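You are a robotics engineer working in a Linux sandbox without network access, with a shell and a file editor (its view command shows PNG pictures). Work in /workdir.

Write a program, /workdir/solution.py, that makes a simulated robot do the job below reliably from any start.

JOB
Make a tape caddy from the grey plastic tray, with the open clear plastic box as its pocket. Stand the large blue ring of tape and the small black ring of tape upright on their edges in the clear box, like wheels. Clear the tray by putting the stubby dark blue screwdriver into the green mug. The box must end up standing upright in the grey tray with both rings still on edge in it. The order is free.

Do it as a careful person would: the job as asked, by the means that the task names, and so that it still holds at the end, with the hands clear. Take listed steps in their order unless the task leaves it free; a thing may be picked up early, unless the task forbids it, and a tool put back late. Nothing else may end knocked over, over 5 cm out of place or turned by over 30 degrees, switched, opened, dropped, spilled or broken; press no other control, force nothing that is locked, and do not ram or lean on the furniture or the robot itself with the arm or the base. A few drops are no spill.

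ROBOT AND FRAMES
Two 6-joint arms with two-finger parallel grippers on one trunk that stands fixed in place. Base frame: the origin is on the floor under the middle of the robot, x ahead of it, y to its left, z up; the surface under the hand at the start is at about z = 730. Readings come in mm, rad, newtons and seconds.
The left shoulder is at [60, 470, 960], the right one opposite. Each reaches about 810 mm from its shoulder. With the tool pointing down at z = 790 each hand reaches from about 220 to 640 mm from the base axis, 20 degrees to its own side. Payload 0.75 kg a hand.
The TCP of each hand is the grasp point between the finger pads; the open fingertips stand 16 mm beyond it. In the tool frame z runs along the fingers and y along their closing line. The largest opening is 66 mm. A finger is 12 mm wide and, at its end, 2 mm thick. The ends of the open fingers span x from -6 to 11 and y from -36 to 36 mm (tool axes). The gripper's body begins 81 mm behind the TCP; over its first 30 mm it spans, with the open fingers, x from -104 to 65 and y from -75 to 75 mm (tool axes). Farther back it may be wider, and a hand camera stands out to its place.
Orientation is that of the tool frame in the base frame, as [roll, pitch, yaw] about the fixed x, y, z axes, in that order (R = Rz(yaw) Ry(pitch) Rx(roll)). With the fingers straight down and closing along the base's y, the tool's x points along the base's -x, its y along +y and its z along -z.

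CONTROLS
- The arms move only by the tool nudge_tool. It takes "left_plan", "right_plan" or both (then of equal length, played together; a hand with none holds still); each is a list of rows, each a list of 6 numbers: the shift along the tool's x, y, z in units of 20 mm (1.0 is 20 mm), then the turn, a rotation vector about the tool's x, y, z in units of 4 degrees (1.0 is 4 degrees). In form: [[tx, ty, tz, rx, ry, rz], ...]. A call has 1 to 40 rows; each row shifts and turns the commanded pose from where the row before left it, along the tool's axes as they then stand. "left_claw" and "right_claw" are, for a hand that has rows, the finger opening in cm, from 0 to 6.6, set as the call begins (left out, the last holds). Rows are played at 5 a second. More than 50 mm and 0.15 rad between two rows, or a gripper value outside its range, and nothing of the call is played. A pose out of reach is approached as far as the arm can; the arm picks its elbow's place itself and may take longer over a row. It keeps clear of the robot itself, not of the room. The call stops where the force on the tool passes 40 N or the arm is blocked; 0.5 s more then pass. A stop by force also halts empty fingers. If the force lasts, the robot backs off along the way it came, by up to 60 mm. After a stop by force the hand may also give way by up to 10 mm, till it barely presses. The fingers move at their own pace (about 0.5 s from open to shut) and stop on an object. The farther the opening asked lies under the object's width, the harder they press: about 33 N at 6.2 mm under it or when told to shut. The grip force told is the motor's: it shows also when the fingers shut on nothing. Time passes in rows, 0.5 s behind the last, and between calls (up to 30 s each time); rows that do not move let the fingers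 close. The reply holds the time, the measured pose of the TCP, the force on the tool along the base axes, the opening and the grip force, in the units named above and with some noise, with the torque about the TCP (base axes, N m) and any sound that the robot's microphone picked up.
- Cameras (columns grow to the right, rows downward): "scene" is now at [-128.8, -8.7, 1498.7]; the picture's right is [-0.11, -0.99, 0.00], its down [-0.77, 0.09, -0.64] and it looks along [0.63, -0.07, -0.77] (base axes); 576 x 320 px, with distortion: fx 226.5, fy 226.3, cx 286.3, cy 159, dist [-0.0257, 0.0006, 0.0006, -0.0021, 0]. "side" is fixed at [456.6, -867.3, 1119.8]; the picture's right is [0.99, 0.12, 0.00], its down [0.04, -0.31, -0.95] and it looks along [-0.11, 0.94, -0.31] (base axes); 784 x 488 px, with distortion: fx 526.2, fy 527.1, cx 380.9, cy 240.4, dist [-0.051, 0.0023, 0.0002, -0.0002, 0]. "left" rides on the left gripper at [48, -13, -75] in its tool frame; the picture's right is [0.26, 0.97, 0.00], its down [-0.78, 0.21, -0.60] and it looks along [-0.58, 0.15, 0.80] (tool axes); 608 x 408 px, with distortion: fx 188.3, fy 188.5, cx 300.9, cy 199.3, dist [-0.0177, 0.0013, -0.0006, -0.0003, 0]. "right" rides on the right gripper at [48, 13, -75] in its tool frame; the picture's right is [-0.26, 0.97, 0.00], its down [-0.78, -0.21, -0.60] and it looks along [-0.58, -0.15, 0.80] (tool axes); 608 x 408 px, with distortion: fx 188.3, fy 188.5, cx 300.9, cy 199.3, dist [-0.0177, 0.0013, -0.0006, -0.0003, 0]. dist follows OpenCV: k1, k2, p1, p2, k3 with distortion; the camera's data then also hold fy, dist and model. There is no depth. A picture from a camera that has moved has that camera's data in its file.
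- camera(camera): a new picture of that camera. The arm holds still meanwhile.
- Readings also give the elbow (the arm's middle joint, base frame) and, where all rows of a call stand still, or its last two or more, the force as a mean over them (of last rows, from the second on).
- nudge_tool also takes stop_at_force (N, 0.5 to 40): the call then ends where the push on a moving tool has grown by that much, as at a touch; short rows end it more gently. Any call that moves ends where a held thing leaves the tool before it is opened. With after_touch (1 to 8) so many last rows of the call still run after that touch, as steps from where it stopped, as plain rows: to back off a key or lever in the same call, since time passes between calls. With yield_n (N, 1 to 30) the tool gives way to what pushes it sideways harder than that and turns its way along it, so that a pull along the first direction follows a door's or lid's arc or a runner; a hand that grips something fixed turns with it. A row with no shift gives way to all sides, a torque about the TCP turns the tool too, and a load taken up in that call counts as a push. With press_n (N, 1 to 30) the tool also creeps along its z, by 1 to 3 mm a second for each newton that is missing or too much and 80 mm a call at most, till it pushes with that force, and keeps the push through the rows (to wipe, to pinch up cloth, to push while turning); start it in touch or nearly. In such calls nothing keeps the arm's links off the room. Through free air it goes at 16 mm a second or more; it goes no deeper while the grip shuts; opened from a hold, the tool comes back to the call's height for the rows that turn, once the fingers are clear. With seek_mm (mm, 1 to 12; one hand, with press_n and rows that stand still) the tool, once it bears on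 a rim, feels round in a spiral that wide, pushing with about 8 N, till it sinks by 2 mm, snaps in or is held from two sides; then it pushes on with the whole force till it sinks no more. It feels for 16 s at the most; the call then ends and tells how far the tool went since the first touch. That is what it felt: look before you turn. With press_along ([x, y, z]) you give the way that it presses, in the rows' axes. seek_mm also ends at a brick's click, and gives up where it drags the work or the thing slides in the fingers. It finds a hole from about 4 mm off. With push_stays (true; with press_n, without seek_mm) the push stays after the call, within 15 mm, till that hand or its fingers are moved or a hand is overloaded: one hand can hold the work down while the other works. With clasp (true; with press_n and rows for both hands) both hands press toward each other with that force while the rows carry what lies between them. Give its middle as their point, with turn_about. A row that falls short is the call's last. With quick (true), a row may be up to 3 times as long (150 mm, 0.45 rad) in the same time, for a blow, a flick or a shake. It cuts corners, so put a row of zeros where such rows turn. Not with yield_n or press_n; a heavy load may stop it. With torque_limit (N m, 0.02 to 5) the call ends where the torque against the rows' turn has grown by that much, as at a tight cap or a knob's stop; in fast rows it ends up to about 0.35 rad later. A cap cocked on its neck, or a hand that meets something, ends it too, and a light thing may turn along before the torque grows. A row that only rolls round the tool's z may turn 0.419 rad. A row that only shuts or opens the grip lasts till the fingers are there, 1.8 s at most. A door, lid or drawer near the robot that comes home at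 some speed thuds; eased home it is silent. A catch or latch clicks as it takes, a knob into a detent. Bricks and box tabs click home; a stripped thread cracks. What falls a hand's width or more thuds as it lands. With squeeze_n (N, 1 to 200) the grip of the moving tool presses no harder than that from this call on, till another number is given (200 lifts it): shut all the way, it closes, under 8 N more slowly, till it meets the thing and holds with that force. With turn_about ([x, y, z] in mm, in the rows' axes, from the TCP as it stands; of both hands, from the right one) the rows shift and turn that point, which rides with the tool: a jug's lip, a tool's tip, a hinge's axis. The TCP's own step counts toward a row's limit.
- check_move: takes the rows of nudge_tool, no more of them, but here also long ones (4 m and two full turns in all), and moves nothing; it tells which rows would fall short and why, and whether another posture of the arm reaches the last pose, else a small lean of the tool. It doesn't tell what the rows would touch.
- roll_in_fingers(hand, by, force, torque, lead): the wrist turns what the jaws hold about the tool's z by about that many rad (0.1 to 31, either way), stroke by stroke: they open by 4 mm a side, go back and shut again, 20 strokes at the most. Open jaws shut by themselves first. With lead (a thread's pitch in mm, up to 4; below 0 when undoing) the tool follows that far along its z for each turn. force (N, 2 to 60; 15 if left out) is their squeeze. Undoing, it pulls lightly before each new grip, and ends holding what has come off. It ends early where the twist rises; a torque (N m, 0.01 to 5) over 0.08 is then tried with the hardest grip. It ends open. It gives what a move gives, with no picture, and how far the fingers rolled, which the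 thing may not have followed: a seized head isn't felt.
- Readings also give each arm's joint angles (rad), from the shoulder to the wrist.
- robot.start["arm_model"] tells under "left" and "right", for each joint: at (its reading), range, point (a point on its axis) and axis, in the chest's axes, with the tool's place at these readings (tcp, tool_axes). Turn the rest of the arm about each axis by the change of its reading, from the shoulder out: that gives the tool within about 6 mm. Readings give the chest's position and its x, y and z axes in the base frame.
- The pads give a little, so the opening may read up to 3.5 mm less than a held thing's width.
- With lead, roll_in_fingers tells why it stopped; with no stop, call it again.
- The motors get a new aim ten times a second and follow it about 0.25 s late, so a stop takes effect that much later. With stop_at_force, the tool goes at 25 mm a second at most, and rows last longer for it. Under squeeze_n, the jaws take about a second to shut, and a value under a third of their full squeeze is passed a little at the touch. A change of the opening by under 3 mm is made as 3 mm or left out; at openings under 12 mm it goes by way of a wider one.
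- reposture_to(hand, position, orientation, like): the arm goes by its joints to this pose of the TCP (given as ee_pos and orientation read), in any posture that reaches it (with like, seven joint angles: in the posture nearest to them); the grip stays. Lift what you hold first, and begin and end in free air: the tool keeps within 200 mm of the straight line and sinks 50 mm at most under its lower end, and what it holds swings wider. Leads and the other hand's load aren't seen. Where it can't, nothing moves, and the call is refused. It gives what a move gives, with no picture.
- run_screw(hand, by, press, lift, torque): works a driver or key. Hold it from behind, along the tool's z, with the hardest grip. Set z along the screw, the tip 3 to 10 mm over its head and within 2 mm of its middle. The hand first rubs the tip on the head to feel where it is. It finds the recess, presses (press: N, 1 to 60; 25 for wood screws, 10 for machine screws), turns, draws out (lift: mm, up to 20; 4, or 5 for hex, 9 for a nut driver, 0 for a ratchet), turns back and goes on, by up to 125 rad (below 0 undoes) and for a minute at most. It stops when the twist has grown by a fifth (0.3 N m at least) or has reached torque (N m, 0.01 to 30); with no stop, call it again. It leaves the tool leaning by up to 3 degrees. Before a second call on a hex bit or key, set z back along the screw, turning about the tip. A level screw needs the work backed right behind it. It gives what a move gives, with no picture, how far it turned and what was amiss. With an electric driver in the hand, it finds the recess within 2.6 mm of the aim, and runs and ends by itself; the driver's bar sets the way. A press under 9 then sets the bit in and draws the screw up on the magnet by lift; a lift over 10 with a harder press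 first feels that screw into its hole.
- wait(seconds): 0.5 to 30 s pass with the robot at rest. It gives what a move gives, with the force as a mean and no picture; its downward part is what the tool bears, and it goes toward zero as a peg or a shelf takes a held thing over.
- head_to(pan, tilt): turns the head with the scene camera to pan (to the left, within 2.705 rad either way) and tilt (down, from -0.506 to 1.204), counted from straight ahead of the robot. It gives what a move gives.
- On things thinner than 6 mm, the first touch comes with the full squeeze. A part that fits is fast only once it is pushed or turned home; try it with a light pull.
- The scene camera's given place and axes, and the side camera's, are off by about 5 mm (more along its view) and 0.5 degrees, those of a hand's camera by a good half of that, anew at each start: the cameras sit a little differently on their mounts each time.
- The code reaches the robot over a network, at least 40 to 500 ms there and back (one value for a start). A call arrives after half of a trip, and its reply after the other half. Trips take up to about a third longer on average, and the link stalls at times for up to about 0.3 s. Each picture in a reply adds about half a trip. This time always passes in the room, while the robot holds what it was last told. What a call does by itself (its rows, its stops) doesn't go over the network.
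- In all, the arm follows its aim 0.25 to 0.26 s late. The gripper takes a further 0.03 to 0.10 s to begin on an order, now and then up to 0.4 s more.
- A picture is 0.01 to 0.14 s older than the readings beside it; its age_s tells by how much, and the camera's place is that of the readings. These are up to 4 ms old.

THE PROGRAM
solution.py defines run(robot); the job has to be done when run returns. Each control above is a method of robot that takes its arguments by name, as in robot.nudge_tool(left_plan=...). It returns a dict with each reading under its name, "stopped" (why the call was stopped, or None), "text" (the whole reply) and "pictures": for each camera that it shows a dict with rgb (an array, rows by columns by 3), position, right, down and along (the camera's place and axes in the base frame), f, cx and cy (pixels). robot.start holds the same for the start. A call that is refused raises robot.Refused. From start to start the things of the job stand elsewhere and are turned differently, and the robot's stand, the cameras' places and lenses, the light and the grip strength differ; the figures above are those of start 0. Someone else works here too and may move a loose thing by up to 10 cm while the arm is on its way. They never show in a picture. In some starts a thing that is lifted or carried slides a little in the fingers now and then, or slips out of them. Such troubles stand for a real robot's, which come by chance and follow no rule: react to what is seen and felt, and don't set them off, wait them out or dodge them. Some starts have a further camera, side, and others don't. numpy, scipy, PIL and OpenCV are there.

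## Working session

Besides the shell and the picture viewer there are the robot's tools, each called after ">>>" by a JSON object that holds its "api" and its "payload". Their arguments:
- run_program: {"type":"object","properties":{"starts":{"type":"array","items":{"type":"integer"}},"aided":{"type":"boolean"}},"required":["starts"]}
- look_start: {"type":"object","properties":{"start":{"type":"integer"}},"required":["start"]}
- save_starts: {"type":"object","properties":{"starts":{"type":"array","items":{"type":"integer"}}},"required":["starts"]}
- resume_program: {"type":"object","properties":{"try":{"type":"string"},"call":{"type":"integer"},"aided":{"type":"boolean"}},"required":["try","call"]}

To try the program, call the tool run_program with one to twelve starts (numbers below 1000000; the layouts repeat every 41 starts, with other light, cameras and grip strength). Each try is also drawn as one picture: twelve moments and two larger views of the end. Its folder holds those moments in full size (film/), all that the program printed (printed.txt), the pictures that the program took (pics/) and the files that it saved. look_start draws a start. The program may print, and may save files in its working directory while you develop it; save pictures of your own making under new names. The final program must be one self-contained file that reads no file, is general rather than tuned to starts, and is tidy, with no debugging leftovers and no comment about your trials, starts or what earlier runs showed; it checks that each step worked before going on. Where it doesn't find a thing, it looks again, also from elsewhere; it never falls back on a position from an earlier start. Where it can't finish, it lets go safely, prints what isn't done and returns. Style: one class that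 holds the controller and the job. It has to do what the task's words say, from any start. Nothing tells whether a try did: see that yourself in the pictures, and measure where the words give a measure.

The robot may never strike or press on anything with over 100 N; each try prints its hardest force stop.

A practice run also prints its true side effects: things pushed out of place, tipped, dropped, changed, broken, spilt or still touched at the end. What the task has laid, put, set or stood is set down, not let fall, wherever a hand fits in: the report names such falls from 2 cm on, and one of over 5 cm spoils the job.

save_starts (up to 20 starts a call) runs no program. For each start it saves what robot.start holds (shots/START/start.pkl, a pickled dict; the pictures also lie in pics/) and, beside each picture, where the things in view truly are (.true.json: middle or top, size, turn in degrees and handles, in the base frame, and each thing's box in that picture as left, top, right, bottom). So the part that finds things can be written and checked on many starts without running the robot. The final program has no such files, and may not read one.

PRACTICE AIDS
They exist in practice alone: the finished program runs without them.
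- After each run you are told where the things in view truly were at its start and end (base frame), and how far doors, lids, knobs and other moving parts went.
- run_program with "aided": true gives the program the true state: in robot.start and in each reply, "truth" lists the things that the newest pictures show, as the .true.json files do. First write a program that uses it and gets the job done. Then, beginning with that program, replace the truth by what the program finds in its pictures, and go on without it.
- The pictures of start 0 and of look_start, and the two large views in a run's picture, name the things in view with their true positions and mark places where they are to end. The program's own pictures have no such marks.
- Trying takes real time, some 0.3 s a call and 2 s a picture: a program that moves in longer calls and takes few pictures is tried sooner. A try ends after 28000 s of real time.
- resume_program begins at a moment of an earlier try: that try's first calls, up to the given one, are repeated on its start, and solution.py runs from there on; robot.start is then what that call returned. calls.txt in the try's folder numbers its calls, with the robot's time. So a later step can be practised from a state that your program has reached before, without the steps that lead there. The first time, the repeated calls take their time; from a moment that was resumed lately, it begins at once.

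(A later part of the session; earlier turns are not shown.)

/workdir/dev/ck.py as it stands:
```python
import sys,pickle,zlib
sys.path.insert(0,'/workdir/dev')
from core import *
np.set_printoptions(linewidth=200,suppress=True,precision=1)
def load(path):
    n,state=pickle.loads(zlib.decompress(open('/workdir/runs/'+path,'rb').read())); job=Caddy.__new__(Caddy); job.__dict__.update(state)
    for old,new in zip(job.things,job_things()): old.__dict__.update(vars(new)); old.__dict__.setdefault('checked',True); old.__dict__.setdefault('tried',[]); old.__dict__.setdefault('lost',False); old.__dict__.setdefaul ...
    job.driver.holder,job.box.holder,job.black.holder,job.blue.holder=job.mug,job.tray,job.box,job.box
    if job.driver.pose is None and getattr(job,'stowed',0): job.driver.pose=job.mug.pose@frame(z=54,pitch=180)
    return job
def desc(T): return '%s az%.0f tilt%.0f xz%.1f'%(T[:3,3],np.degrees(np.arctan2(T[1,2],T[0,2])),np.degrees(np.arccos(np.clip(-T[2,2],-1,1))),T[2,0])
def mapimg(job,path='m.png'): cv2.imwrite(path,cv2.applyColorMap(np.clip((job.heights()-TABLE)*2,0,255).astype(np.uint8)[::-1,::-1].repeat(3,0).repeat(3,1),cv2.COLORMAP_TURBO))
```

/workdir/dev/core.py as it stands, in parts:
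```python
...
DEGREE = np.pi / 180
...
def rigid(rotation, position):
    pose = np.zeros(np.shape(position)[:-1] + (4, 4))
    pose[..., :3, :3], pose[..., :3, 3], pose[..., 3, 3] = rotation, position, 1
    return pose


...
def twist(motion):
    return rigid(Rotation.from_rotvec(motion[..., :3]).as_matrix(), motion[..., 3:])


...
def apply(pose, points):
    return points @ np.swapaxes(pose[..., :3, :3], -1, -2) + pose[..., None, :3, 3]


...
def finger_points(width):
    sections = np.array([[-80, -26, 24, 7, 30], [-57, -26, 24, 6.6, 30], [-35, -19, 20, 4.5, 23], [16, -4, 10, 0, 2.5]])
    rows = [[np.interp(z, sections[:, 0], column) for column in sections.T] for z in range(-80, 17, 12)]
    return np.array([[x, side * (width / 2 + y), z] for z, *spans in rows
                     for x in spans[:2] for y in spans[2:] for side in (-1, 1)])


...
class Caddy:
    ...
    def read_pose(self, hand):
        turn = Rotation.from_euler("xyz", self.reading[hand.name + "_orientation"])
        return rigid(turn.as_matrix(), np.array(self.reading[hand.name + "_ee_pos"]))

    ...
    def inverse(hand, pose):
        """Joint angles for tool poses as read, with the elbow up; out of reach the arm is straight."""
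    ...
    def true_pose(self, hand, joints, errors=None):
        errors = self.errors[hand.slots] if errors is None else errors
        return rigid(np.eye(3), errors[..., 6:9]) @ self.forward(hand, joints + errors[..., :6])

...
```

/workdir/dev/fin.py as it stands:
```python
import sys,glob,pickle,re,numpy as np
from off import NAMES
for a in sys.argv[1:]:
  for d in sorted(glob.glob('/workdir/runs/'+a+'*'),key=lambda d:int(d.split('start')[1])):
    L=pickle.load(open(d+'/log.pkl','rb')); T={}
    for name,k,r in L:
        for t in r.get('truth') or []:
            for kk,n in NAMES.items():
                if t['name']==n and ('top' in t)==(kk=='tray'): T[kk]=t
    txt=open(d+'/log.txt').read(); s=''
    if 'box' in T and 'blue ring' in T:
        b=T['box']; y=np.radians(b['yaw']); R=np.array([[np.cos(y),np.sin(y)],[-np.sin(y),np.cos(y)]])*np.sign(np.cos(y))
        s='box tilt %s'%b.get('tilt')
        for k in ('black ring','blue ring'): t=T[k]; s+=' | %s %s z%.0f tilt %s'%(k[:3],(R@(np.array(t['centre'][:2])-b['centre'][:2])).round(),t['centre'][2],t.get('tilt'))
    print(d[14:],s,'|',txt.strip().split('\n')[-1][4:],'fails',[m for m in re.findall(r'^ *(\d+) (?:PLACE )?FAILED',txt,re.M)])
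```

>>> {"api": "run_program", "payload": {"starts": [134,141,142,143,144,145,146,147,148,149,150,151], "aided": true}}

```text
start 134: the program ran to its end; ended at 487 s after 179 calls; force stops 0; side effects: none; picture: runs/036_start134/film.png
truly, at the start (base frame, mm): masking tape middle [412.0, -15.0, 742.0], turned 71.0 degrees; spares box top [345.0, -277.0, 734.0], turned 159.0 degrees; insulating tape middle [450.0, -408.0, 739.0], turned -9.0 degrees; stubby screwdriver middle [660.0, -250.0, 750.0], turned -180.0 degrees; mug middle [640.0, 204.0, 777.0], turned -147.0 degrees; spares box middle [345.0, -277.0, 760.0], turned 159.0 degrees; ball tray top [660.0, -250.0, 734.0], turned -90.0 degrees; lid middle [400.0, -550.0, 748.0], turned -180.0 degrees; sponge middle [595.0, 30.0, 746.0]
truly, at the end (base frame, mm): masking tape middle [659.0, -259.0, 792.0], turned 174.0 degrees; spares box top [656.0, -246.0, 738.0], turned -7.0 degrees; insulating tape middle [655.0, -231.0, 769.0], turned -6.0 degrees; stubby screwdriver middle [663.0, 214.0, 783.0], turned 6.0 degrees; mug middle [640.0, 204.0, 777.0], turned -147.0 degrees; spares box middle [656.0, -246.0, 764.0], turned -7.0 degrees; ball tray top [662.0, -249.0, 734.0], turned -90.0 degrees; lid middle [400.0, -550.0, 748.0], turned -180.0 degrees
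truly, parts that move: top pedestal drawer slides from 0 (shut) to 455 (open) mm: 0 at the start, 0 to 0 on the way, 0 at the end

start 141: the program ran to its end; ended at 415 s after 173 calls; force stops 0; side effects: none; picture: runs/036_start141/film.png
truly, at the start (base frame, mm): masking tape middle [298.0, -101.0, 742.0], turned -109.0 degrees; spares box top [367.0, -290.0, 734.0], turned -127.0 degrees; insulating tape middle [500.0, -370.0, 739.0], turned 180.0 degrees; stubby screwdriver middle [610.0, -200.0, 750.0], turned 180.0 degrees; mug middle [589.0, 254.0, 777.0], turned -120.0 degrees; spares box middle [367.0, -290.0, 760.0], turned -127.0 degrees; ball tray top [610.0, -200.0, 734.0], turned -90.0 degrees; sponge middle [545.0, 80.0, 746.0]; ball tube cap middle [660.0, 20.0, 868.0], turned 180.0 degrees; ball tube middle [660.0, 20.0, 797.0], turned 180.0 degrees; ball tray middle [610.0, -200.0, 746.0], turned -90.0 degrees; lid middle [350.0, -500.0, 748.0], turned 180.0 degrees
truly, at the end (base frame, mm): masking tape middle [600.0, -214.0, 792.0], turned -13.0 degrees; spares box top [605.0, -199.0, 738.0], turned -3.0 degrees; insulating tape middle [600.0, -185.0, 769.0], turned 177.0 degrees; stubby screwdriver middle [603.0, 275.0, 783.0], turned 58.0 degrees; mug middle [589.0, 254.0, 777.0], turned -120.0 degrees; spares box middle [605.0, -199.0, 764.0], turned -3.0 degrees; ball tray top [610.0, -200.0, 734.0], turned -90.0 degrees; lid middle [350.0, -500.0, 748.0], turned 180.0 degrees
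truly, parts that move: top pedestal drawer slides from 0 (shut) to 455 (open) mm: 0 at the start, 0 to 0 on the way, 0 at the end; middle pedestal drawer slides from 0 (shut) to 455 (open) mm: 0 at the start, 0 to 0 on the way, 0 at the end

start 142: the program ran to its end; ended at 480 s after 185 calls; force stops 0; side effects: none; picture: runs/036_start142/film.png
truly, at the start (base frame, mm): masking tape middle [286.0, -78.0, 742.0], turned 87.0 degrees; spares box top [323.0, -343.0, 734.0], turned -180.0 degrees; insulating tape middle [451.0, -368.0, 739.0], turned 2.0 degrees; stubby screwdriver middle [610.0, -200.0, 750.0], turned 180.0 degrees; mug middle [543.0, 229.0, 777.0], turned 53.0 degrees; spares box middle [323.0, -343.0, 760.0], turned -180.0 degrees; ball tray top [610.0, -200.0, 734.0], turned -90.0 degrees; lid middle [350.0, -500.0, 748.0], turned 180.0 degrees; sponge middle [545.0, 80.0, 746.0]; ball tube cap middle [660.0, 20.0, 868.0], turned 180.0 degrees; usb stick middle [586.0, -375.0, 734.0], turned -110.0 degrees; ball tube middle [660.0, 20.0, 797.0], turned 180.0 degrees; ball tray middle [610.0, -200.0, 746.0], turned -90.0 degrees; gamepad plug middle [673.0, -611.0, 742.0], turned 13.0 degrees
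truly, at the end (base frame, mm): masking tape middle [612.0, -209.0, 794.0], turned 179.0 degrees; spares box top [606.0, -196.0, 738.0], turned -1.0 degrees; insulating tape middle [614.0, -183.0, 769.0], turned -1.0 degrees; stubby screwdriver middle [540.0, 217.0, 784.0], turned 11.0 degrees; mug middle [543.0, 229.0, 777.0], turned 53.0 degrees; spares box middle [606.0, -196.0, 764.0], turned -1.0 degrees; ball tray top [610.0, -201.0, 734.0], turned -90.0 degrees; lid middle [350.0, -500.0, 748.0], turned 180.0 degrees
the screwdriver has moved

start 143: the program ran to its end; ended at 450 s after 182 calls; force stops 0; side effects: none; picture: runs/036_start143/film.png
truly, at the start (base frame, mm): masking tape middle [395.0, -88.0, 742.0], turned 132.0 degrees; spares box top [289.0, -327.0, 734.0], turned 114.0 degrees; insulating tape middle [452.0, -389.0, 739.0], turned -132.0 degrees; stubby screwdriver middle [610.0, -200.0, 750.0], turned -180.0 degrees; mug middle [498.0, 232.0, 777.0], turned -86.0 degrees; spares box middle [289.0, -327.0, 760.0], turned 114.0 degrees; ball tray top [610.0, -200.0, 734.0], turned -90.0 degrees; lid middle [350.0, -500.0, 748.0], turned -180.0 degrees; usb stick middle [586.0, -375.0, 734.0], turned -110.0 degrees; sponge middle [545.0, 80.0, 746.0]; ball tube cap middle [660.0, 20.0, 868.0], turned -180.0 degrees; ball tray middle [610.0, -200.0, 746.0], turned -90.0 degrees; ball tube middle [660.0, 20.0, 797.0], turned -180.0 degrees
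truly, at the end (base frame, mm): masking tape middle [613.0, -212.0, 792.0], turned -1.0 degrees; spares box top [607.0, -198.0, 738.0], turned 178.0 degrees; insulating tape middle [612.0, -184.0, 769.0], turned -2.0 degrees; stubby screwdriver middle [500.0, 256.0, 784.0], turned 77.0 degrees; mug middle [499.0, 232.0, 777.0], turned -86.0 degrees; spares box middle [607.0, -198.0, 764.0], turned 178.0 degrees; ball tray top [610.0, -201.0, 734.0], turned -90.0 degrees; lid middle [350.0, -500.0, 748.0], turned -180.0 degrees
truly, parts that move: top pedestal drawer slides from 0 (shut) to 455 (open) mm: 0 at the start, 0 to 0 on the way, 0 at the end; space bar slides from 0 (shut) to 1 (open) mm: -0 at the start, -0 to -0 on the way, -0 at the end; middle pedestal drawer slides from 0 (shut) to 455 (open) mm: 0 at the start, 0 to 0 on the way, 0 at the end
the black ring has moved

start 144: the program ran to its end; ended at 451 s after 184 calls; force stops 0; side effects: none; picture: runs/036_start144/film.png
truly, at the start (base frame, mm): masking tape middle [360.0, 42.0, 742.0], turned 95.0 degrees; spares box top [362.0, -222.0, 734.0], turned 163.0 degrees; insulating tape middle [480.0, -340.0, 739.0], turned -93.0 degrees; stubby screwdriver middle [660.0, -150.0, 750.0], turned 180.0 degrees; mug middle [596.0, 285.0, 777.0], turned -35.0 degrees; spares box middle [362.0, -222.0, 760.0], turned 163.0 degrees; ball tray top [660.0, -150.0, 734.0], turned -90.0 degrees; sponge middle [595.0, 130.0, 746.0]; ball tube cap middle [710.0, 70.0, 868.0], turned 180.0 degrees; lid middle [400.0, -450.0, 748.0], turned 180.0 degrees; ball tube middle [710.0, 70.0, 797.0], turned 180.0 degrees
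truly, at the end (base frame, mm): masking tape middle [665.0, -161.0, 794.0], turned 174.0 degrees; spares box top [656.0, -146.0, 738.0], turned -6.0 degrees; insulating tape middle [659.0, -134.0, 769.0], turned -2.0 degrees; stubby screwdriver middle [587.0, 299.0, 783.0], turned 43.0 degrees; mug middle [596.0, 285.0, 777.0], turned -35.0 degrees; spares box middle [656.0, -146.0, 764.0], turned -6.0 degrees; ball tray top [660.0, -150.0, 734.0], turned -90.0 degrees; lid middle [400.0, -450.0, 748.0], turned 180.0 degrees
truly, parts that move: top pedestal drawer slides from 0 (shut) to 455 (open) mm: 0 at the start, 0 to 0 on the way, 0 at the end

start 145: the program ran to its end; ended at 470 s after 186 calls; force stops 0; side effects: none; picture: runs/036_start145/film.png
truly, at the start (base frame, mm): masking tape middle [443.0, 54.0, 742.0], turned 13.0 degrees; spares box top [402.0, -189.0, 734.0], turned -10.0 degrees; insulating tape middle [547.0, -356.0, 739.0], turned -23.0 degrees; stubby screwdriver middle [660.0, -150.0, 750.0], turned 180.0 degrees; mug middle [485.0, 277.0, 777.0], turned 178.0 degrees; spares box middle [402.0, -189.0, 760.0], turned -10.0 degrees; ball tray top [660.0, -150.0, 734.0], turned -90.0 degrees; lid middle [400.0, -450.0, 748.0], turned 180.0 degrees; usb stick middle [636.0, -325.0, 734.0], turned -110.0 degrees; sponge middle [595.0, 130.0, 746.0]; ball tube cap middle [710.0, 70.0, 868.0], turned 180.0 degrees; ball tray middle [660.0, -150.0, 746.0], turned -90.0 degrees; ball tube middle [710.0, 70.0, 797.0], turned 180.0 degrees
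truly, at the end (base frame, mm): masking tape middle [652.0, -156.0, 792.0], turned 178.0 degrees; spares box top [646.0, -143.0, 738.0], turned 176.0 degrees; insulating tape middle [652.0, -129.0, 769.0], turned -1.0 degrees; stubby screwdriver middle [502.0, 270.0, 783.0], turned -140.0 degrees; mug middle [485.0, 277.0, 777.0], turned 178.0 degrees; spares box middle [646.0, -143.0, 764.0], turned 176.0 degrees; ball tray top [662.0, -150.0, 734.0], turned -90.0 degrees; lid middle [400.0, -450.0, 748.0], turned 180.0 degrees
truly, parts that move: top pedestal drawer slides from 0 (shut) to 455 (open) mm: 0 at the start, 0 to 0 on the way, 0 at the end

start 146: the program ran to its end; ended at 446 s after 179 calls; force stops 0; side effects: none; picture: runs/036_start146/film.png
truly, at the start (base frame, mm): masking tape middle [378.0, -58.0, 742.0], turned -88.0 degrees; spares box top [377.0, -229.0, 734.0], turned 33.0 degrees; insulating tape middle [410.0, -362.0, 739.0], turned 82.0 degrees; stubby screwdriver middle [610.0, -200.0, 750.0], turned -180.0 degrees; mug middle [543.0, 206.0, 777.0], turned -154.0 degrees; spares box middle [377.0, -229.0, 760.0], turned 33.0 degrees; ball tray top [610.0, -200.0, 734.0], turned -90.0 degrees; lid middle [350.0, -500.0, 748.0], turned -180.0 degrees; sponge middle [545.0, 80.0, 746.0]; usb stick middle [586.0, -375.0, 734.0], turned -110.0 degrees; ball tray middle [610.0, -200.0, 746.0], turned -90.0 degrees; ball tube cap middle [660.0, 20.0, 868.0], turned -180.0 degrees; ball tube middle [660.0, 20.0, 797.0], turned -180.0 degrees
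truly, at the end (base frame, mm): masking tape middle [606.0, -209.0, 794.0], turned -3.0 degrees; spares box top [607.0, -195.0, 738.0], turned 176.0 degrees; insulating tape middle [606.0, -183.0, 769.0], turned -2.0 degrees; stubby screwdriver middle [561.0, 208.0, 783.0], turned -85.0 degrees; mug middle [543.0, 206.0, 777.0], turned -154.0 degrees; spares box middle [607.0, -195.0, 764.0], turned 176.0 degrees; ball tray top [609.0, -201.0, 734.0], turned -90.0 degrees; lid middle [350.0, -500.0, 748.0], turned -180.0 degrees

start 147: the program ran to its end; ended at 532 s after 212 calls; force stops 0; side effects: none; picture: runs/036_start147/film.png
truly, at the start (base frame, mm): masking tape middle [275.0, 37.0, 742.0], turned -4.0 degrees; spares box top [317.0, -192.0, 734.0], turned 137.0 degrees; insulating tape middle [461.0, -285.0, 739.0], turned -64.0 degrees; stubby screwdriver middle [610.0, -150.0, 750.0], turned 180.0 degrees; mug middle [595.0, 277.0, 777.0], turned -26.0 degrees; spares box middle [317.0, -192.0, 760.0], turned 137.0 degrees; ball tray top [610.0, -150.0, 734.0], turned -90.0 degrees; sponge middle [545.0, 130.0, 746.0]; ball tube cap middle [660.0, 70.0, 868.0], turned 180.0 degrees; ball tube middle [660.0, 70.0, 797.0], turned 180.0 degrees; ball tray middle [610.0, -150.0, 746.0], turned -90.0 degrees; lid middle [350.0, -450.0, 748.0], turned 180.0 degrees
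truly, at the end (base frame, mm): masking tape middle [611.0, -162.0, 792.0], turned -179.0 degrees; spares box top [611.0, -149.0, 738.0], turned 1.0 degrees; insulating tape middle [596.0, -134.0, 769.0], turned 3.0 degrees; stubby screwdriver middle [584.0, 289.0, 784.0], turned 45.0 degrees; mug middle [595.0, 277.0, 777.0], turned -26.0 degrees; spares box middle [611.0, -149.0, 764.0], turned 1.0 degrees; ball tray top [610.0, -151.0, 734.0], turned -90.0 degrees; lid middle [350.0, -450.0, 748.0], turned 180.0 degrees
the screwdriver slipped out of the fingers
the box is not where it was

start 148: the program ran to its end; ended at 440 s after 177 calls; force stops 0; side effects: none; picture: runs/036_start148/film.png
truly, at the start (base frame, mm): masking tape middle [312.0, -24.0, 742.0], turned 71.0 degrees; spares box top [358.0, -214.0, 734.0], turned -132.0 degrees; insulating tape middle [582.0, -412.0, 739.0], turned 95.0 degrees; stubby screwdriver middle [610.0, -150.0, 750.0], turned 180.0 degrees; mug middle [447.0, 326.0, 777.0], turned -75.0 degrees; spares box middle [358.0, -214.0, 760.0], turned -132.0 degrees; ball tray top [610.0, -150.0, 734.0], turned -90.0 degrees; lid middle [350.0, -450.0, 748.0], turned 180.0 degrees; usb stick middle [586.0, -325.0, 734.0], turned -110.0 degrees; sponge middle [545.0, 130.0, 746.0]; ball tube cap middle [660.0, 70.0, 868.0], turned 180.0 degrees; ball tray middle [610.0, -150.0, 746.0], turned -90.0 degrees
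truly, at the end (base frame, mm): masking tape middle [602.0, -162.0, 794.0], turned 178.0 degrees; spares box top [605.0, -149.0, 738.0], turned -2.0 degrees; insulating tape middle [607.0, -135.0, 769.0], turned -2.0 degrees; stubby screwdriver middle [440.0, 350.0, 784.0], turned 102.0 degrees; mug middle [447.0, 326.0, 777.0], turned -75.0 degrees; spares box middle [605.0, -149.0, 764.0], turned -2.0 degrees; ball tray top [612.0, -150.0, 734.0], turned -90.0 degrees; lid middle [350.0, -450.0, 748.0], turned 180.0 degrees
truly, parts that move: space bar slides from 0 (shut) to 1 (open) mm: -0 at the start, -0 to -0 on the way, -0 at the end

start 149: the program ran to its end; ended at 430 s after 172 calls; force stops 0; side effects: none; picture: runs/036_start149/film.png
truly, at the start (base frame, mm): masking tape middle [365.0, 49.0, 742.0], turned 19.0 degrees; spares box top [353.0, -333.0, 734.0], turned 179.0 degrees; insulating tape middle [495.0, -355.0, 739.0], turned 17.0 degrees; stubby screwdriver middle [610.0, -200.0, 750.0], turned 180.0 degrees; mug middle [553.0, 276.0, 777.0], turned 97.0 degrees; spares box middle [353.0, -333.0, 760.0], turned 179.0 degrees; ball tray top [610.0, -200.0, 734.0], turned -90.0 degrees; sponge middle [545.0, 80.0, 746.0]; ball tube cap middle [660.0, 20.0, 868.0], turned 180.0 degrees; ball tube middle [660.0, 20.0, 797.0], turned 180.0 degrees; lid middle [350.0, -500.0, 748.0], turned 180.0 degrees; ball tray middle [610.0, -200.0, 746.0], turned -90.0 degrees; usb stick middle [586.0, -375.0, 734.0], turned -110.0 degrees
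truly, at the end (base frame, mm): masking tape middle [606.0, -205.0, 792.0], turned 173.0 degrees; spares box top [606.0, -193.0, 738.0], turned -8.0 degrees; insulating tape middle [607.0, -177.0, 769.0], turned 175.0 degrees; stubby screwdriver middle [558.0, 264.0, 783.0], turned 50.0 degrees; mug middle [553.0, 276.0, 777.0], turned 97.0 degrees; spares box middle [606.0, -193.0, 764.0], turned -8.0 degrees; ball tray top [611.0, -200.0, 734.0], turned -90.0 degrees; lid middle [350.0, -500.0, 748.0], turned 180.0 degrees
truly, parts that move: top pedestal drawer slides from 0 (shut) to 455 (open) mm: 0 at the start, 0 to 0 on the way, 0 at the end; space bar slides from 0 (shut) to 1 (open) mm: -0 at the start, -0 to -0 on the way, -0 at the end; middle pedestal drawer slides from 0 (shut) to 455 (open) mm: 0 at the start, 0 to 0 on the way, 0 at the end

start 150: the program ran to its end; ended at 427 s after 178 calls; force stops 0; side effects: none; picture: runs/036_start150/film.png
truly, at the start (base frame, mm): masking tape middle [468.0, 37.0, 742.0], turned 169.0 degrees; spares box top [459.0, -180.0, 734.0], turned -75.0 degrees; insulating tape middle [454.0, -420.0, 739.0], turned -110.0 degrees; stubby screwdriver middle [660.0, -250.0, 750.0], turned 180.0 degrees; mug middle [533.0, 232.0, 777.0], turned -63.0 degrees; spares box middle [459.0, -180.0, 760.0], turned -75.0 degrees; ball tray top [660.0, -250.0, 734.0], turned -90.0 degrees; sponge middle [595.0, 30.0, 746.0]; ball tube cap middle [710.0, -30.0, 868.0], turned 180.0 degrees; ball tube middle [710.0, -30.0, 797.0], turned 180.0 degrees
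truly, at the end (base frame, mm): masking tape middle [663.0, -261.0, 792.0], turned -7.0 degrees; spares box top [661.0, -248.0, 738.0], turned -8.0 degrees; insulating tape middle [658.0, -233.0, 769.0], turned -6.0 degrees; stubby screwdriver middle [529.0, 259.0, 784.0], turned 77.0 degrees; mug middle [533.0, 232.0, 777.0], turned -63.0 degrees; spares box middle [661.0, -248.0, 764.0], turned -8.0 degrees; ball tray top [662.0, -250.0, 734.0], turned -90.0 degrees; lid middle [400.0, -550.0, 748.0], turned 180.0 degrees
truly, parts that move: top pedestal drawer slides from 0 (shut) to 455 (open) mm: 0 at the start, 0 to 0 on the way, 0 at the end
the screwdriver is not where it was

start 151: the program ran to its end; ended at 457 s after 182 calls; force stops 0; side effects: none; picture: runs/036_start151/film.png
truly, at the start (base frame, mm): masking tape middle [357.0, 26.0, 742.0], turned 180.0 degrees; spares box top [404.0, -279.0, 734.0], turned -84.0 degrees; insulating tape middle [541.0, -412.0, 739.0], turned -116.0 degrees; stubby screwdriver middle [660.0, -200.0, 750.0], turned -180.0 degrees; mug middle [537.0, 272.0, 777.0], turned 127.0 degrees; spares box middle [404.0, -279.0, 760.0], turned -84.0 degrees; ball tray top [660.0, -200.0, 734.0], turned -90.0 degrees; lid middle [400.0, -500.0, 748.0], turned -180.0 degrees; sponge middle [595.0, 80.0, 746.0]; usb stick middle [636.0, -375.0, 734.0], turned -110.0 degrees; ball tube cap middle [710.0, 20.0, 868.0], turned -180.0 degrees; ball tube middle [710.0, 20.0, 797.0], turned -180.0 degrees; ball tray middle [660.0, -200.0, 746.0], turned -90.0 degrees
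truly, at the end (base frame, mm): masking tape middle [672.0, -207.0, 792.0], turned 1.0 degrees; spares box top [658.0, -197.0, 738.0], turned -180.0 degrees; insulating tape middle [670.0, -180.0, 769.0], turned 0.0 degrees; stubby screwdriver middle [555.0, 265.0, 784.0], turned 58.0 degrees; mug middle [537.0, 272.0, 777.0], turned 127.0 degrees; spares box middle [658.0, -197.0, 764.0], turned -180.0 degrees; ball tray top [660.0, -200.0, 734.0], turned -90.0 degrees; lid middle [400.0, -500.0, 748.0], turned -180.0 degrees
truly, parts that move: top pedestal drawer slides from 0 (shut) to 455 (open) mm: 0 at the start, 0 to 0 on the way, 0 at the end
```

```bash
cd /workdir/dev; OMP_NUM_THREADS=1 python3 fin.py 036 | awk '{print $1,$4,$(NF-16),$(NF-15),$(NF-14),$(NF-8),$(NF-7)}' | head -0; OMP_NUM_THREADS=1 python3 fin.py 036 | grep -vc "z76[89] tilt 90 .* z79[24] tilt 90"; python3 - <<'EOF'
import pickle
L=pickle.load(open('/workdir/runs/035_start134/log.pkl','rb')); last=None
for n,(name,k,r) in enumerate(L):
    if 'left_ee_pos' in r: ee=r['left_ee_pos']
    for t in r.get('truth') or []:
        if t['name']=='mug' and t['centre']!=last: last=t['centre']; print(n,name,last,'left hand',ee)
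EOF
sed -n '76,83p' ../runs/035_start134/log.txt | cut -c1-150
cp core.py bak/core_036.py; cp core.py /workdir/solution.py; cd /workdir; python3 -c "import solution; print(solution.run)"; grep -n "open(\|pickle\|truth\|imwrite\|print(" solution.py; awk 'length>120' solution.py | wc -l; grep -n "#" solution.py | grep -v -- "-----"
```

```text
0
0 start [640.0, 204.0, 777.0] left hand [287.5, 39.1, 1067.6]
11 nudge_tool [684.0, 175.0, 777.0] left hand [557.6, 198.8, 826.2]
 58 look l []  HELD 0.79/0.6 n1 rot[-0.7  3.7  0.9] sh[-0.3 -0.5  2.3] w5.0
 58      est [ 397.9 -135.2  781.9] z-axis -77.5 87.0 x-yaw -79.2 | true [391.0, -137.0, 782.0] 104.0 0 [765.0, 799.0]
 60   travel l [718.5 190.1 930.8] az-16 tilt46 xz-0.7 err [-0.4  0.4 -7.8] q [-24  65  30   5  42 -11] rows 46 w 5.0
 61 look l ['mug']  HELD 0.69/0.6 n1 rot[ 0.1  2.6 -0.2] sh[-2.1  0.3  1.4] w5.0 [mug?45 0.00/0.0]
 61      est [706.8 192.5 730.1] z-axis -19.2 0.0 x-yaw -18.9 | true [684.0, 175.0, 777.0] -143.0 0 [730.0, 825.0]
 61      est [715.4 190.7 889.9] z-axis 166.7 158.7 x-yaw -15.0 | true [709.0, 185.0, 893.0] -9.0 74 [842.0, 943.0]
 63   travel l [572.  210.  919.4] az40 tilt30 xz0.5 err [ 0.4 -1.8  2.1] q [-35  54  45  25  76 102] rows 42 w 5.0
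 64 look l ['mug']  HELD 0.81/0.6 n1 rot[ 0.5  1.9 -0. ] sh[0.6 0.2 0.6] w5.0 blu 0.96/0.5 mug 0.91/0.9
<function run at 0x7fa8e944ee80>
1167:                print(failure)
1212:            print(failure)
1233:                print(f"not done: the {thing.name} is not seen to stand in the {thing.holder.name}")
0
```

```bash
cd /workdir/dev; sed -n '1,14p' ../runs/035_start134/log.txt | cut -c1-170; echo; sed -n '3,11p' ../runs/036_start134/log.txt | grep travel | cut -c1-170; python3 - <<'EOF'
from ck import *
L=pickle.load(open('/workdir/runs/035_start134/log.pkl','rb'))
job=load('035_start134/'+sorted(__import__('os').listdir('/workdir/runs/035_start134'))[1]) if 0 else load('035_start134/ck029.pkl'); h=job.left
job.reading=L[0][2]; cmd=job.read_pose(h); mug=np.array([656,214.3])
for n,(name,k,r) in enumerate(L[:16]):
    if name=='reposture_to' and k['hand']=='left': cmd=rigid(Rotation.from_euler('xyz',k['orientation']).as_matrix(),np.array(k['position']))
    if 'left_plan' in k:
        g=[]
        for row in np.array(k['left_plan']):
            cmd=cmd@twist(np.r_[row[3:]*4*DEGREE,row[:3]*20]); P=apply(job.true_pose(h,job.inverse(h,cmd)),np.vstack([h.body,finger_points(66)]))
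            g.append(np.hypot(np.maximum(norm(P[:,:2]-mug,axis=1)-40,0),np.maximum(P[:,2]-825,0)).min())
        print(n,'least gap to mug %.0f at row %d of %d'%(min(g),np.argmin(g),len(g)),r['left_ee_pos'],r['left_force'])
EOF
```

```text
  3   travel r [ 280.  -500.1 1080. ] az0 tilt0 xz-0.0 err [ 1.7  0.2 -1.1] q [ -8 -14 100   0  95  -8] rows 11 w 66.0
  4   travel l [ 280.   439.9 1080. ] az0 tilt0 xz-0.0 err [ 1.4 -1.  -1.4] q [ -8 -14 100   0  94  -8] rows 20 w 66.0
  6 look s ['tra', 'blu', 'bla', 'mug', 'scr', 'box']  [tra?310 1.00/1.0] tra* 1.00/1.0 [blu?310 1.00/1.0] blu* 1.00/1.0 [bla?310 1.00/1.0] bla* 1.00/1.0 [mug?310 0.63/1.
  6      est [ 658.9 -250.1  730. ] z-axis -32.7 0.0 x-yaw -0.8 | true [660.0, -250.0, 734.0] -90.0 None None
  7   travel l [574.9 182.9 894.5] az20 tilt30 xz0.5 err [-0.7 -0.4  0.2] q [-37  52  54  29  60 111] rows 40 w 66.0
  8 look l ['mug']  (tra 0.02/0.3) blu 0.99/1.0 mug 0.89/1.0
  8      est [666.6 222.8 730. ] z-axis 130.6 0.0 x-yaw -13.6 | true [640.0, 204.0, 777.0] -147.0 0 [730.0, 825.0]
  9   travel l [423.9  42.3 926.1] az-100 tilt15 xz-0.3 err [ 0.6 -0.4  5.9] q [-45  49  48 -16  76  60] rows 18 w 66.0
 10 look l ['blu']  blu 1.00/1.0 bla~ 1.00/1.0 box~ 0.73/0.9
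 10      est [415.6  -7.3 742.5] z-axis -56.9 0.1 x-yaw -4.5 | true [412.0, -15.0, 742.0] 71.0 0 [730.0, 755.0]
 11   travel l [560.8 188.5 836. ] az20 tilt45 xz0.7 err [ 1.4  2.3 -0.6] q [-41  53  71  53  48  85] rows 20 w 66.0
 12 look l ['mug']  (mug 0.00/0.9) [mug?45 0.93/0.8] mug* 0.93/0.8
 12      est [707.2 198.3 730.1] z-axis -82.2 0.1 x-yaw -20.0 | true [684.0, 175.0, 777.0] -143.0 0 [730.0, 825.0]
 13   glide l [561.4 190.  894.1] az20 tilt45 xz0.7 err [-0.1  1.1 -0.2] [ 0.2 -0.1 -0.4] n1 F [ 3.  -1.3 -7.7] w 66.0

  7   travel l [574.9 182.9 894.5] az20 tilt30 xz0.5 err [-0.8 -0.   0.3] q [-37  52  54  29  61 111] rows 40 w 66.0
  9   travel l [424.2  43.3 926.1] az-100 tilt15 xz-0.3 err [-0.1 -0.3  4.8] q [-45  49  48 -16  76  59] rows 18 w 66.0
 11   travel l [561.3 188.1 836. ] az20 tilt45 xz0.7 err [-0.7 -0.4 -0.3] q [-41  53  71  52  48  85] rows 20 w 66.0
4 least gap to mug 368 at row 8 of 20 [281.4, 438.9, 1078.6] [10.8, -2.9, 8.5]
7 least gap to mug 77 at row 39 of 40 [574.2, 182.5, 894.7] [5.5, -4.1, 5.7]
9 least gap to mug 92 at row 0 of 18 [414.4, 40.7, 931.7] [-0.7, 0.4, -6.9]
11 least gap to mug 44 at row 18 of 20 [557.6, 198.8, 826.2] [3.6, -3.9, 4.7]
13 least gap to mug 55 at row 0 of 9 [557.3, 198.1, 885.3] [3.0, -1.3, -7.7]
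14 least gap to mug 67 at row 15 of 40 [476.1, 103.0, 879.8] [-21.7, 15.1, -1.6]
15 least gap to mug 133 at row 5 of 13 [462.8, 72.0, 909.8] [-18.7, 12.6, -1.6]
```

>>> {"api": "run_program", "payload": {"starts": [30,31,32,33,34,35,36,37,38,39,40]}}

```text
start 30: the program ran to its end; ended at 972 s after 328 calls; force stops 0; side effects: none; picture: runs/037_start30/film.png
truly, at the start (base frame, mm): masking tape middle [437.0, 145.0, 742.0], turned 18.0 degrees; spares box top [356.0, -170.0, 734.0], turned 149.0 degrees; insulating tape middle [516.0, -272.0, 739.0], turned 83.0 degrees; stubby screwdriver middle [660.0, -150.0, 750.0], turned 180.0 degrees; mug middle [599.0, 325.0, 777.0], turned -5.0 degrees; spares box middle [356.0, -170.0, 760.0], turned 149.0 degrees; ball tray top [660.0, -150.0, 734.0], turned -90.0 degrees; lid middle [400.0, -450.0, 748.0], turned 180.0 degrees; usb stick middle [636.0, -325.0, 734.0], turned -110.0 degrees; ball tray middle [660.0, -150.0, 746.0], turned -90.0 degrees
truly, at the end (base frame, mm): masking tape middle [581.0, -273.0, 759.0], turned 179.0 degrees; spares box top [651.0, -144.0, 738.0], turned -1.0 degrees; insulating tape middle [636.0, -131.0, 769.0], turned 180.0 degrees; stubby screwdriver middle [589.0, 334.0, 784.0], turned 58.0 degrees; mug middle [599.0, 325.0, 777.0], turned -5.0 degrees; spares box middle [651.0, -144.0, 764.0], turned -1.0 degrees; ball tray top [660.0, -150.0, 734.0], turned -90.0 degrees; lid middle [400.0, -450.0, 748.0], turned 180.0 degrees
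truly, parts that move: top pedestal drawer slides from 0 (shut) to 455 (open) mm: 0 at the start, 0 to 0 on the way, 0 at the end; middle pedestal drawer slides from 0 (shut) to 455 (open) mm: 0 at the start, 0 to 0 on the way, 0 at the end; space bar slides from 0 (shut) to 1 (open) mm: -0 at the start, -0 to -0 on the way, -0 at the end
the blue ring has moved
the blue ring slipped out of the fingers
not done: the blue ring is not seen to stand in the box

start 31: the program ran to its end; ended at 467 s after 188 calls; force stops 0; side effects: none; picture: runs/037_start31/film.png
truly, at the start (base frame, mm): masking tape middle [400.0, 12.0, 742.0], turned 171.0 degrees; spares box top [419.0, -229.0, 734.0], turned -91.0 degrees; insulating tape middle [529.0, -357.0, 739.0], turned 71.0 degrees; stubby screwdriver middle [660.0, -200.0, 750.0], turned 180.0 degrees; mug middle [546.0, 246.0, 777.0], turned 110.0 degrees; spares box middle [419.0, -229.0, 760.0], turned -91.0 degrees; ball tray top [660.0, -200.0, 734.0], turned -90.0 degrees; sponge middle [595.0, 80.0, 746.0]; ball tube cap middle [710.0, 20.0, 868.0], turned 180.0 degrees; ball tube middle [710.0, 20.0, 797.0], turned 180.0 degrees; lid middle [400.0, -500.0, 748.0], turned 180.0 degrees
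truly, at the end (base frame, mm): masking tape middle [662.0, -209.0, 792.0], turned -9.0 degrees; spares box top [657.0, -193.0, 738.0], turned 174.0 degrees; insulating tape middle [658.0, -182.0, 768.0], turned -3.0 degrees; stubby screwdriver middle [557.0, 235.0, 784.0], turned 56.0 degrees; mug middle [546.0, 246.0, 777.0], turned 110.0 degrees; spares box middle [657.0, -193.0, 764.0], turned 174.0 degrees; ball tray top [660.0, -201.0, 734.0], turned -90.0 degrees; lid middle [400.0, -500.0, 748.0], turned 180.0 degrees
truly, parts that move: top pedestal drawer slides from 0 (shut) to 455 (open) mm: 0 at the start, 0 to 0 on the way, 0 at the end
the box is not where it was

start 32: the program ran to its end; ended at 574 s after 217 calls; force stops 0; side effects: none; picture: runs/037_start32/film.png
truly, at the start (base frame, mm): masking tape middle [283.0, 66.0, 742.0], turned -81.0 degrees; spares box top [297.0, -146.0, 734.0], turned 171.0 degrees; insulating tape middle [508.0, -304.0, 739.0], turned -77.0 degrees; stubby screwdriver middle [610.0, -50.0, 750.0], turned 180.0 degrees; mug middle [442.0, 410.0, 777.0], turned -144.0 degrees; spares box middle [297.0, -146.0, 760.0], turned 171.0 degrees; ball tray top [610.0, -50.0, 734.0], turned -90.0 degrees; lid middle [350.0, -350.0, 748.0], turned 180.0 degrees; ball tube cap middle [660.0, 170.0, 868.0], turned 180.0 degrees
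truly, at the end (base frame, mm): masking tape middle [618.0, -40.0, 792.0], turned -179.0 degrees; spares box top [605.0, -55.0, 738.0], turned 6.0 degrees; insulating tape middle [611.0, -67.0, 769.0], turned 1.0 degrees; stubby screwdriver middle [452.0, 425.0, 783.0], turned 130.0 degrees; mug middle [442.0, 410.0, 777.0], turned -144.0 degrees; spares box middle [605.0, -55.0, 764.0], turned 6.0 degrees; ball tray top [611.0, -50.0, 734.0], turned -90.0 degrees; lid middle [350.0, -350.0, 748.0], turned 180.0 degrees
truly, parts that move: space bar slides from 0 (shut) to 1 (open) mm: -0 at the start, -0 to -0 on the way, -0 at the end
there is no way to set the blue ring down
there is no way to set the blue ring down

start 33: the program ran to its end; ended at 480 s after 174 calls; force stops 0; side effects: none; picture: runs/037_start33/film.png
truly, at the start (base frame, mm): masking tape middle [291.0, -9.0, 742.0], turned 160.0 degrees; spares box top [334.0, -230.0, 734.0], turned 49.0 degrees; insulating tape middle [499.0, -295.0, 739.0], turned -60.0 degrees; stubby screwdriver middle [610.0, -150.0, 750.0], turned 180.0 degrees; mug middle [582.0, 328.0, 777.0], turned -141.0 degrees; spares box middle [334.0, -230.0, 760.0], turned 49.0 degrees; ball tray top [610.0, -150.0, 734.0], turned -90.0 degrees; ball tube cap middle [660.0, 70.0, 868.0], turned 180.0 degrees; sponge middle [545.0, 130.0, 746.0]; ball tube middle [660.0, 70.0, 797.0], turned 180.0 degrees; lid middle [350.0, -450.0, 748.0], turned 180.0 degrees; ball tray middle [610.0, -150.0, 746.0], turned -90.0 degrees; usb stick middle [586.0, -325.0, 734.0], turned -110.0 degrees
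truly, at the end (base frame, mm): masking tape middle [610.0, -158.0, 794.0], turned 2.0 degrees; spares box top [608.0, -147.0, 738.0], turned -179.0 degrees; insulating tape middle [606.0, -132.0, 769.0], turned 2.0 degrees; stubby screwdriver middle [600.0, 348.0, 784.0], turned 69.0 degrees; mug middle [582.0, 328.0, 777.0], turned -141.0 degrees; spares box middle [608.0, -147.0, 764.0], turned -179.0 degrees; ball tray top [611.0, -150.0, 734.0], turned -90.0 degrees; lid middle [350.0, -450.0, 748.0], turned 180.0 degrees
truly, parts that move: top pedestal drawer slides from 0 (shut) to 455 (open) mm: 0 at the start, 0 to 0 on the way, 0 at the end; middle pedestal drawer slides from 0 (shut) to 455 (open) mm: 0 at the start, 0 to 0 on the way, 0 at the end

start 34: the program ran to its end; ended at 497 s after 180 calls; force stops 0; side effects: none; picture: runs/037_start34/film.png
truly, at the start (base frame, mm): masking tape middle [498.0, -22.0, 742.0], turned 96.0 degrees; spares box top [396.0, -321.0, 734.0], turned -31.0 degrees; insulating tape middle [578.0, -406.0, 739.0], turned -101.0 degrees; stubby screwdriver middle [710.0, -250.0, 750.0], turned 180.0 degrees; mug middle [607.0, 231.0, 777.0], turned 157.0 degrees; spares box middle [396.0, -321.0, 760.0], turned -31.0 degrees; ball tray top [710.0, -250.0, 734.0], turned -90.0 degrees; sponge middle [645.0, 30.0, 746.0]
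truly, at the end (base frame, mm): masking tape middle [705.0, -255.0, 792.0], turned -10.0 degrees; spares box top [704.0, -239.0, 738.0], turned 168.0 degrees; insulating tape middle [714.0, -230.0, 769.0], turned 179.0 degrees; stubby screwdriver middle [634.0, 228.0, 784.0], turned 43.0 degrees; mug middle [607.0, 231.0, 777.0], turned 157.0 degrees; spares box middle [704.0, -239.0, 764.0], turned 168.0 degrees; ball tray top [709.0, -251.0, 734.0], turned -90.0 degrees; lid middle [450.0, -550.0, 748.0], turned 180.0 degrees
truly, parts that move: top pedestal drawer slides from 0 (shut) to 455 (open) mm: 0 at the start, 0 to 0 on the way, 0 at the end; middle pedestal drawer slides from 0 (shut) to 455 (open) mm: 0 at the start, 0 to 0 on the way, 0 at the end

start 35: the program ran to its end; ended at 533 s after 208 calls; force stops 0; side effects: none; picture: runs/037_start35/film.png
truly, at the start (base frame, mm): masking tape middle [331.0, -57.0, 742.0], turned -78.0 degrees; spares box top [356.0, -213.0, 734.0], turned -159.0 degrees; insulating tape middle [492.0, -432.0, 739.0], turned -30.0 degrees; stubby screwdriver middle [610.0, -200.0, 750.0], turned -180.0 degrees; mug middle [572.0, 252.0, 777.0], turned -21.0 degrees; spares box middle [356.0, -213.0, 760.0], turned -159.0 degrees; ball tray top [610.0, -200.0, 734.0], turned -90.0 degrees; sponge middle [545.0, 80.0, 746.0]; ball tube cap middle [660.0, 20.0, 868.0], turned -180.0 degrees; ball tube middle [660.0, 20.0, 797.0], turned -180.0 degrees; lid middle [350.0, -500.0, 748.0], turned -180.0 degrees; usb stick middle [586.0, -375.0, 734.0], turned -110.0 degrees; ball tray middle [610.0, -200.0, 746.0], turned -90.0 degrees
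truly, at the end (base frame, mm): masking tape middle [613.0, -216.0, 792.0], turned -5.0 degrees; spares box top [602.0, -203.0, 738.0], turned -6.0 degrees; insulating tape middle [607.0, -188.0, 769.0], turned -5.0 degrees; stubby screwdriver middle [558.0, 267.0, 781.0], turned 60.0 degrees; mug middle [572.0, 252.0, 777.0], turned -21.0 degrees; spares box middle [602.0, -203.0, 764.0], turned -6.0 degrees; ball tray top [610.0, -201.0, 734.0], turned -90.0 degrees; lid middle [350.0, -500.0, 748.0], turned -180.0 degrees
truly, parts that move: space bar slides from 0 (shut) to 1 (open) mm: -0 at the start, -0 to -0 on the way, -0 at the end
the screwdriver slipped out of the fingers
something is in the way of the screwdriver
something is in the way of the screwdriver

start 36: the program ran to its end; ended at 452 s after 200 calls; force stops 0; side effects: none; picture: runs/037_start36/film.png
truly, at the start (base frame, mm): masking tape middle [355.0, 111.0, 742.0], turned -20.0 degrees; spares box top [279.0, -247.0, 734.0], turned 94.0 degrees; insulating tape middle [507.0, -363.0, 739.0], turned -72.0 degrees; stubby screwdriver middle [610.0, -150.0, 750.0], turned 180.0 degrees; mug middle [587.0, 264.0, 777.0], turned -24.0 degrees; spares box middle [279.0, -247.0, 760.0], turned 94.0 degrees; ball tray top [610.0, -150.0, 734.0], turned -90.0 degrees; sponge middle [545.0, 130.0, 746.0]; ball tube cap middle [660.0, 70.0, 868.0], turned 180.0 degrees; lid middle [350.0, -450.0, 748.0], turned 180.0 degrees
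truly, at the end (base frame, mm): masking tape middle [601.0, -160.0, 792.0], turned 177.0 degrees; spares box top [601.0, -147.0, 738.0], turned -4.0 degrees; insulating tape middle [567.0, -131.0, 769.0], turned -1.0 degrees; stubby screwdriver middle [575.0, 276.0, 784.0], turned 46.0 degrees; mug middle [587.0, 264.0, 777.0], turned -24.0 degrees; spares box middle [601.0, -147.0, 764.0], turned -4.0 degrees; ball tray top [614.0, -149.0, 734.0], turned -90.0 degrees; lid middle [350.0, -450.0, 748.0], turned 180.0 degrees
truly, parts that move: glue gun trigger slides from 0 (shut) to 7 (open) mm: -0 at the start, -0 to -0 on the way, -0 at the end; space bar slides from 0 (shut) to 1 (open) mm: -0 at the start, -0 to -0 on the way, -0 at the end
the screwdriver slipped out of the fingers

start 37: the program ran to its end; ended at 425 s after 176 calls; force stops 0; side effects: none; picture: runs/037_start37/film.png
truly, at the start (base frame, mm): masking tape middle [359.0, 99.0, 742.0], turned 47.0 degrees; spares box top [367.0, -239.0, 734.0], turned 59.0 degrees; insulating tape middle [515.0, -398.0, 739.0], turned 110.0 degrees; stubby screwdriver middle [610.0, -150.0, 750.0], turned 180.0 degrees; mug middle [527.0, 318.0, 777.0], turned -145.0 degrees; spares box middle [367.0, -239.0, 760.0], turned 59.0 degrees; ball tray top [610.0, -150.0, 734.0], turned -90.0 degrees; ball tube cap middle [660.0, 70.0, 868.0], turned 180.0 degrees; sponge middle [545.0, 130.0, 746.0]; lid middle [350.0, -450.0, 748.0], turned 180.0 degrees
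truly, at the end (base frame, mm): masking tape middle [604.0, -156.0, 794.0], turned -179.0 degrees; spares box top [604.0, -144.0, 738.0], turned 177.0 degrees; insulating tape middle [609.0, -129.0, 769.0], turned -175.0 degrees; stubby screwdriver middle [540.0, 335.0, 784.0], turned 115.0 degrees; mug middle [528.0, 317.0, 777.0], turned -144.0 degrees; spares box middle [604.0, -144.0, 764.0], turned 177.0 degrees; ball tray top [612.0, -149.0, 734.0], turned -90.0 degrees; lid middle [350.0, -450.0, 748.0], turned 180.0 degrees
truly, parts that move: top pedestal drawer slides from 0 (shut) to 455 (open) mm: 0 at the start, 0 to 0 on the way, 0 at the end; middle pedestal drawer slides from 0 (shut) to 455 (open) mm: 0 at the start, 0 to 0 on the way, 0 at the end; space bar slides from 0 (shut) to 1 (open) mm: -0 at the start, -0 to -0 on the way, -0 at the end

start 38: the program ran to its end; ended at 510 s after 196 calls; force stops 0; side effects: none; picture: runs/037_start38/film.png
truly, at the start (base frame, mm): masking tape middle [405.0, -41.0, 742.0], turned -30.0 degrees; spares box top [403.0, -293.0, 734.0], turned -8.0 degrees; insulating tape middle [589.0, -448.0, 739.0], turned -157.0 degrees; stubby screwdriver middle [660.0, -200.0, 750.0], turned 180.0 degrees; mug middle [566.0, 226.0, 777.0], turned -22.0 degrees; spares box middle [403.0, -293.0, 760.0], turned -8.0 degrees; ball tray top [660.0, -200.0, 734.0], turned -90.0 degrees; sponge middle [595.0, 80.0, 746.0]; lid middle [400.0, -500.0, 748.0], turned 180.0 degrees
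truly, at the end (base frame, mm): masking tape middle [656.0, -204.0, 794.0], turned 173.0 degrees; spares box top [656.0, -193.0, 738.0], turned 171.0 degrees; insulating tape middle [664.0, -179.0, 769.0], turned -5.0 degrees; stubby screwdriver middle [557.0, 240.0, 784.0], turned 25.0 degrees; mug middle [566.0, 226.0, 777.0], turned -22.0 degrees; spares box middle [656.0, -193.0, 764.0], turned 171.0 degrees; ball tray top [659.0, -200.0, 734.0], turned -90.0 degrees; lid middle [400.0, -500.0, 748.0], turned 180.0 degrees
truly, parts that move: top pedestal drawer slides from 0 (shut) to 455 (open) mm: 0 at the start, 0 to 0 on the way, 0 at the end; space bar slides from 0 (shut) to 1 (open) mm: -0 at the start, -0 to -0 on the way, -0 at the end
the screwdriver slipped out of the fingers
the screwdriver slipped out of the fingers

start 39: the program ran to its end; ended at 523 s after 187 calls; force stops 0; side effects: none; picture: runs/037_start39/film.png
truly, at the start (base frame, mm): masking tape middle [350.0, 62.0, 742.0], turned 33.0 degrees; spares box top [385.0, -236.0, 734.0], turned 147.0 degrees; insulating tape middle [433.0, -379.0, 739.0], turned 70.0 degrees; stubby screwdriver middle [610.0, -200.0, 750.0], turned 180.0 degrees; mug middle [460.0, 228.0, 777.0], turned 49.0 degrees; spares box middle [385.0, -236.0, 760.0], turned 147.0 degrees; ball tray top [610.0, -200.0, 734.0], turned -90.0 degrees; lid middle [350.0, -500.0, 748.0], turned 180.0 degrees; sponge middle [545.0, 80.0, 746.0]; usb stick middle [586.0, -375.0, 734.0], turned -110.0 degrees; ball tube cap middle [660.0, 20.0, 868.0], turned 180.0 degrees; ball tray middle [610.0, -200.0, 746.0], turned -90.0 degrees; ball tube middle [660.0, 20.0, 797.0], turned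 180.0 degrees
truly, at the end (base frame, mm): masking tape middle [618.0, -211.0, 792.0], turned 177.0 degrees; spares box top [609.0, -198.0, 738.0], turned 176.0 degrees; insulating tape middle [576.0, -182.0, 768.0], turned 177.0 degrees; stubby screwdriver middle [448.0, 223.0, 784.0], turned 81.0 degrees; mug middle [460.0, 228.0, 777.0], turned 49.0 degrees; spares box middle [609.0, -198.0, 764.0], turned 176.0 degrees; ball tray top [610.0, -201.0, 734.0], turned -90.0 degrees; lid middle [350.0, -500.0, 748.0], turned 180.0 degrees
the box is not where it was

start 40: the program ran to its end; ended at 415 s after 172 calls; force stops 0; side effects: none; picture: runs/037_start40/film.png
truly, at the start (base frame, mm): masking tape middle [336.0, -71.0, 742.0], turned 76.0 degrees; spares box top [405.0, -262.0, 734.0], turned -114.0 degrees; insulating tape middle [441.0, -417.0, 739.0], turned -3.0 degrees; stubby screwdriver middle [610.0, -250.0, 750.0], turned -180.0 degrees; mug middle [481.0, 163.0, 777.0], turned 12.0 degrees; spares box middle [405.0, -262.0, 760.0], turned -114.0 degrees; ball tray top [610.0, -250.0, 734.0], turned -90.0 degrees; lid middle [350.0, -550.0, 748.0], turned -180.0 degrees; sponge middle [545.0, 30.0, 746.0]; ball tube cap middle [660.0, -30.0, 868.0], turned -180.0 degrees; ball tube middle [660.0, -30.0, 797.0], turned -180.0 degrees; usb stick middle [586.0, -425.0, 734.0], turned -110.0 degrees
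truly, at the end (base frame, mm): masking tape middle [606.0, -270.0, 792.0], turned 164.0 degrees; spares box top [613.0, -257.0, 738.0], turned -5.0 degrees; insulating tape middle [609.0, -243.0, 768.0], turned -7.0 degrees; stubby screwdriver middle [467.0, 163.0, 783.0], turned 57.0 degrees; mug middle [481.0, 163.0, 777.0], turned 12.0 degrees; spares box middle [613.0, -257.0, 764.0], turned -5.0 degrees; ball tray top [610.0, -251.0, 734.0], turned -90.0 degrees; lid middle [350.0, -550.0, 748.0], turned -180.0 degrees
truly, parts that move: glue gun trigger slides from 0 (shut) to 7 (open) mm: -0 at the start, -0 to -0 on the way, -0 at the end
```

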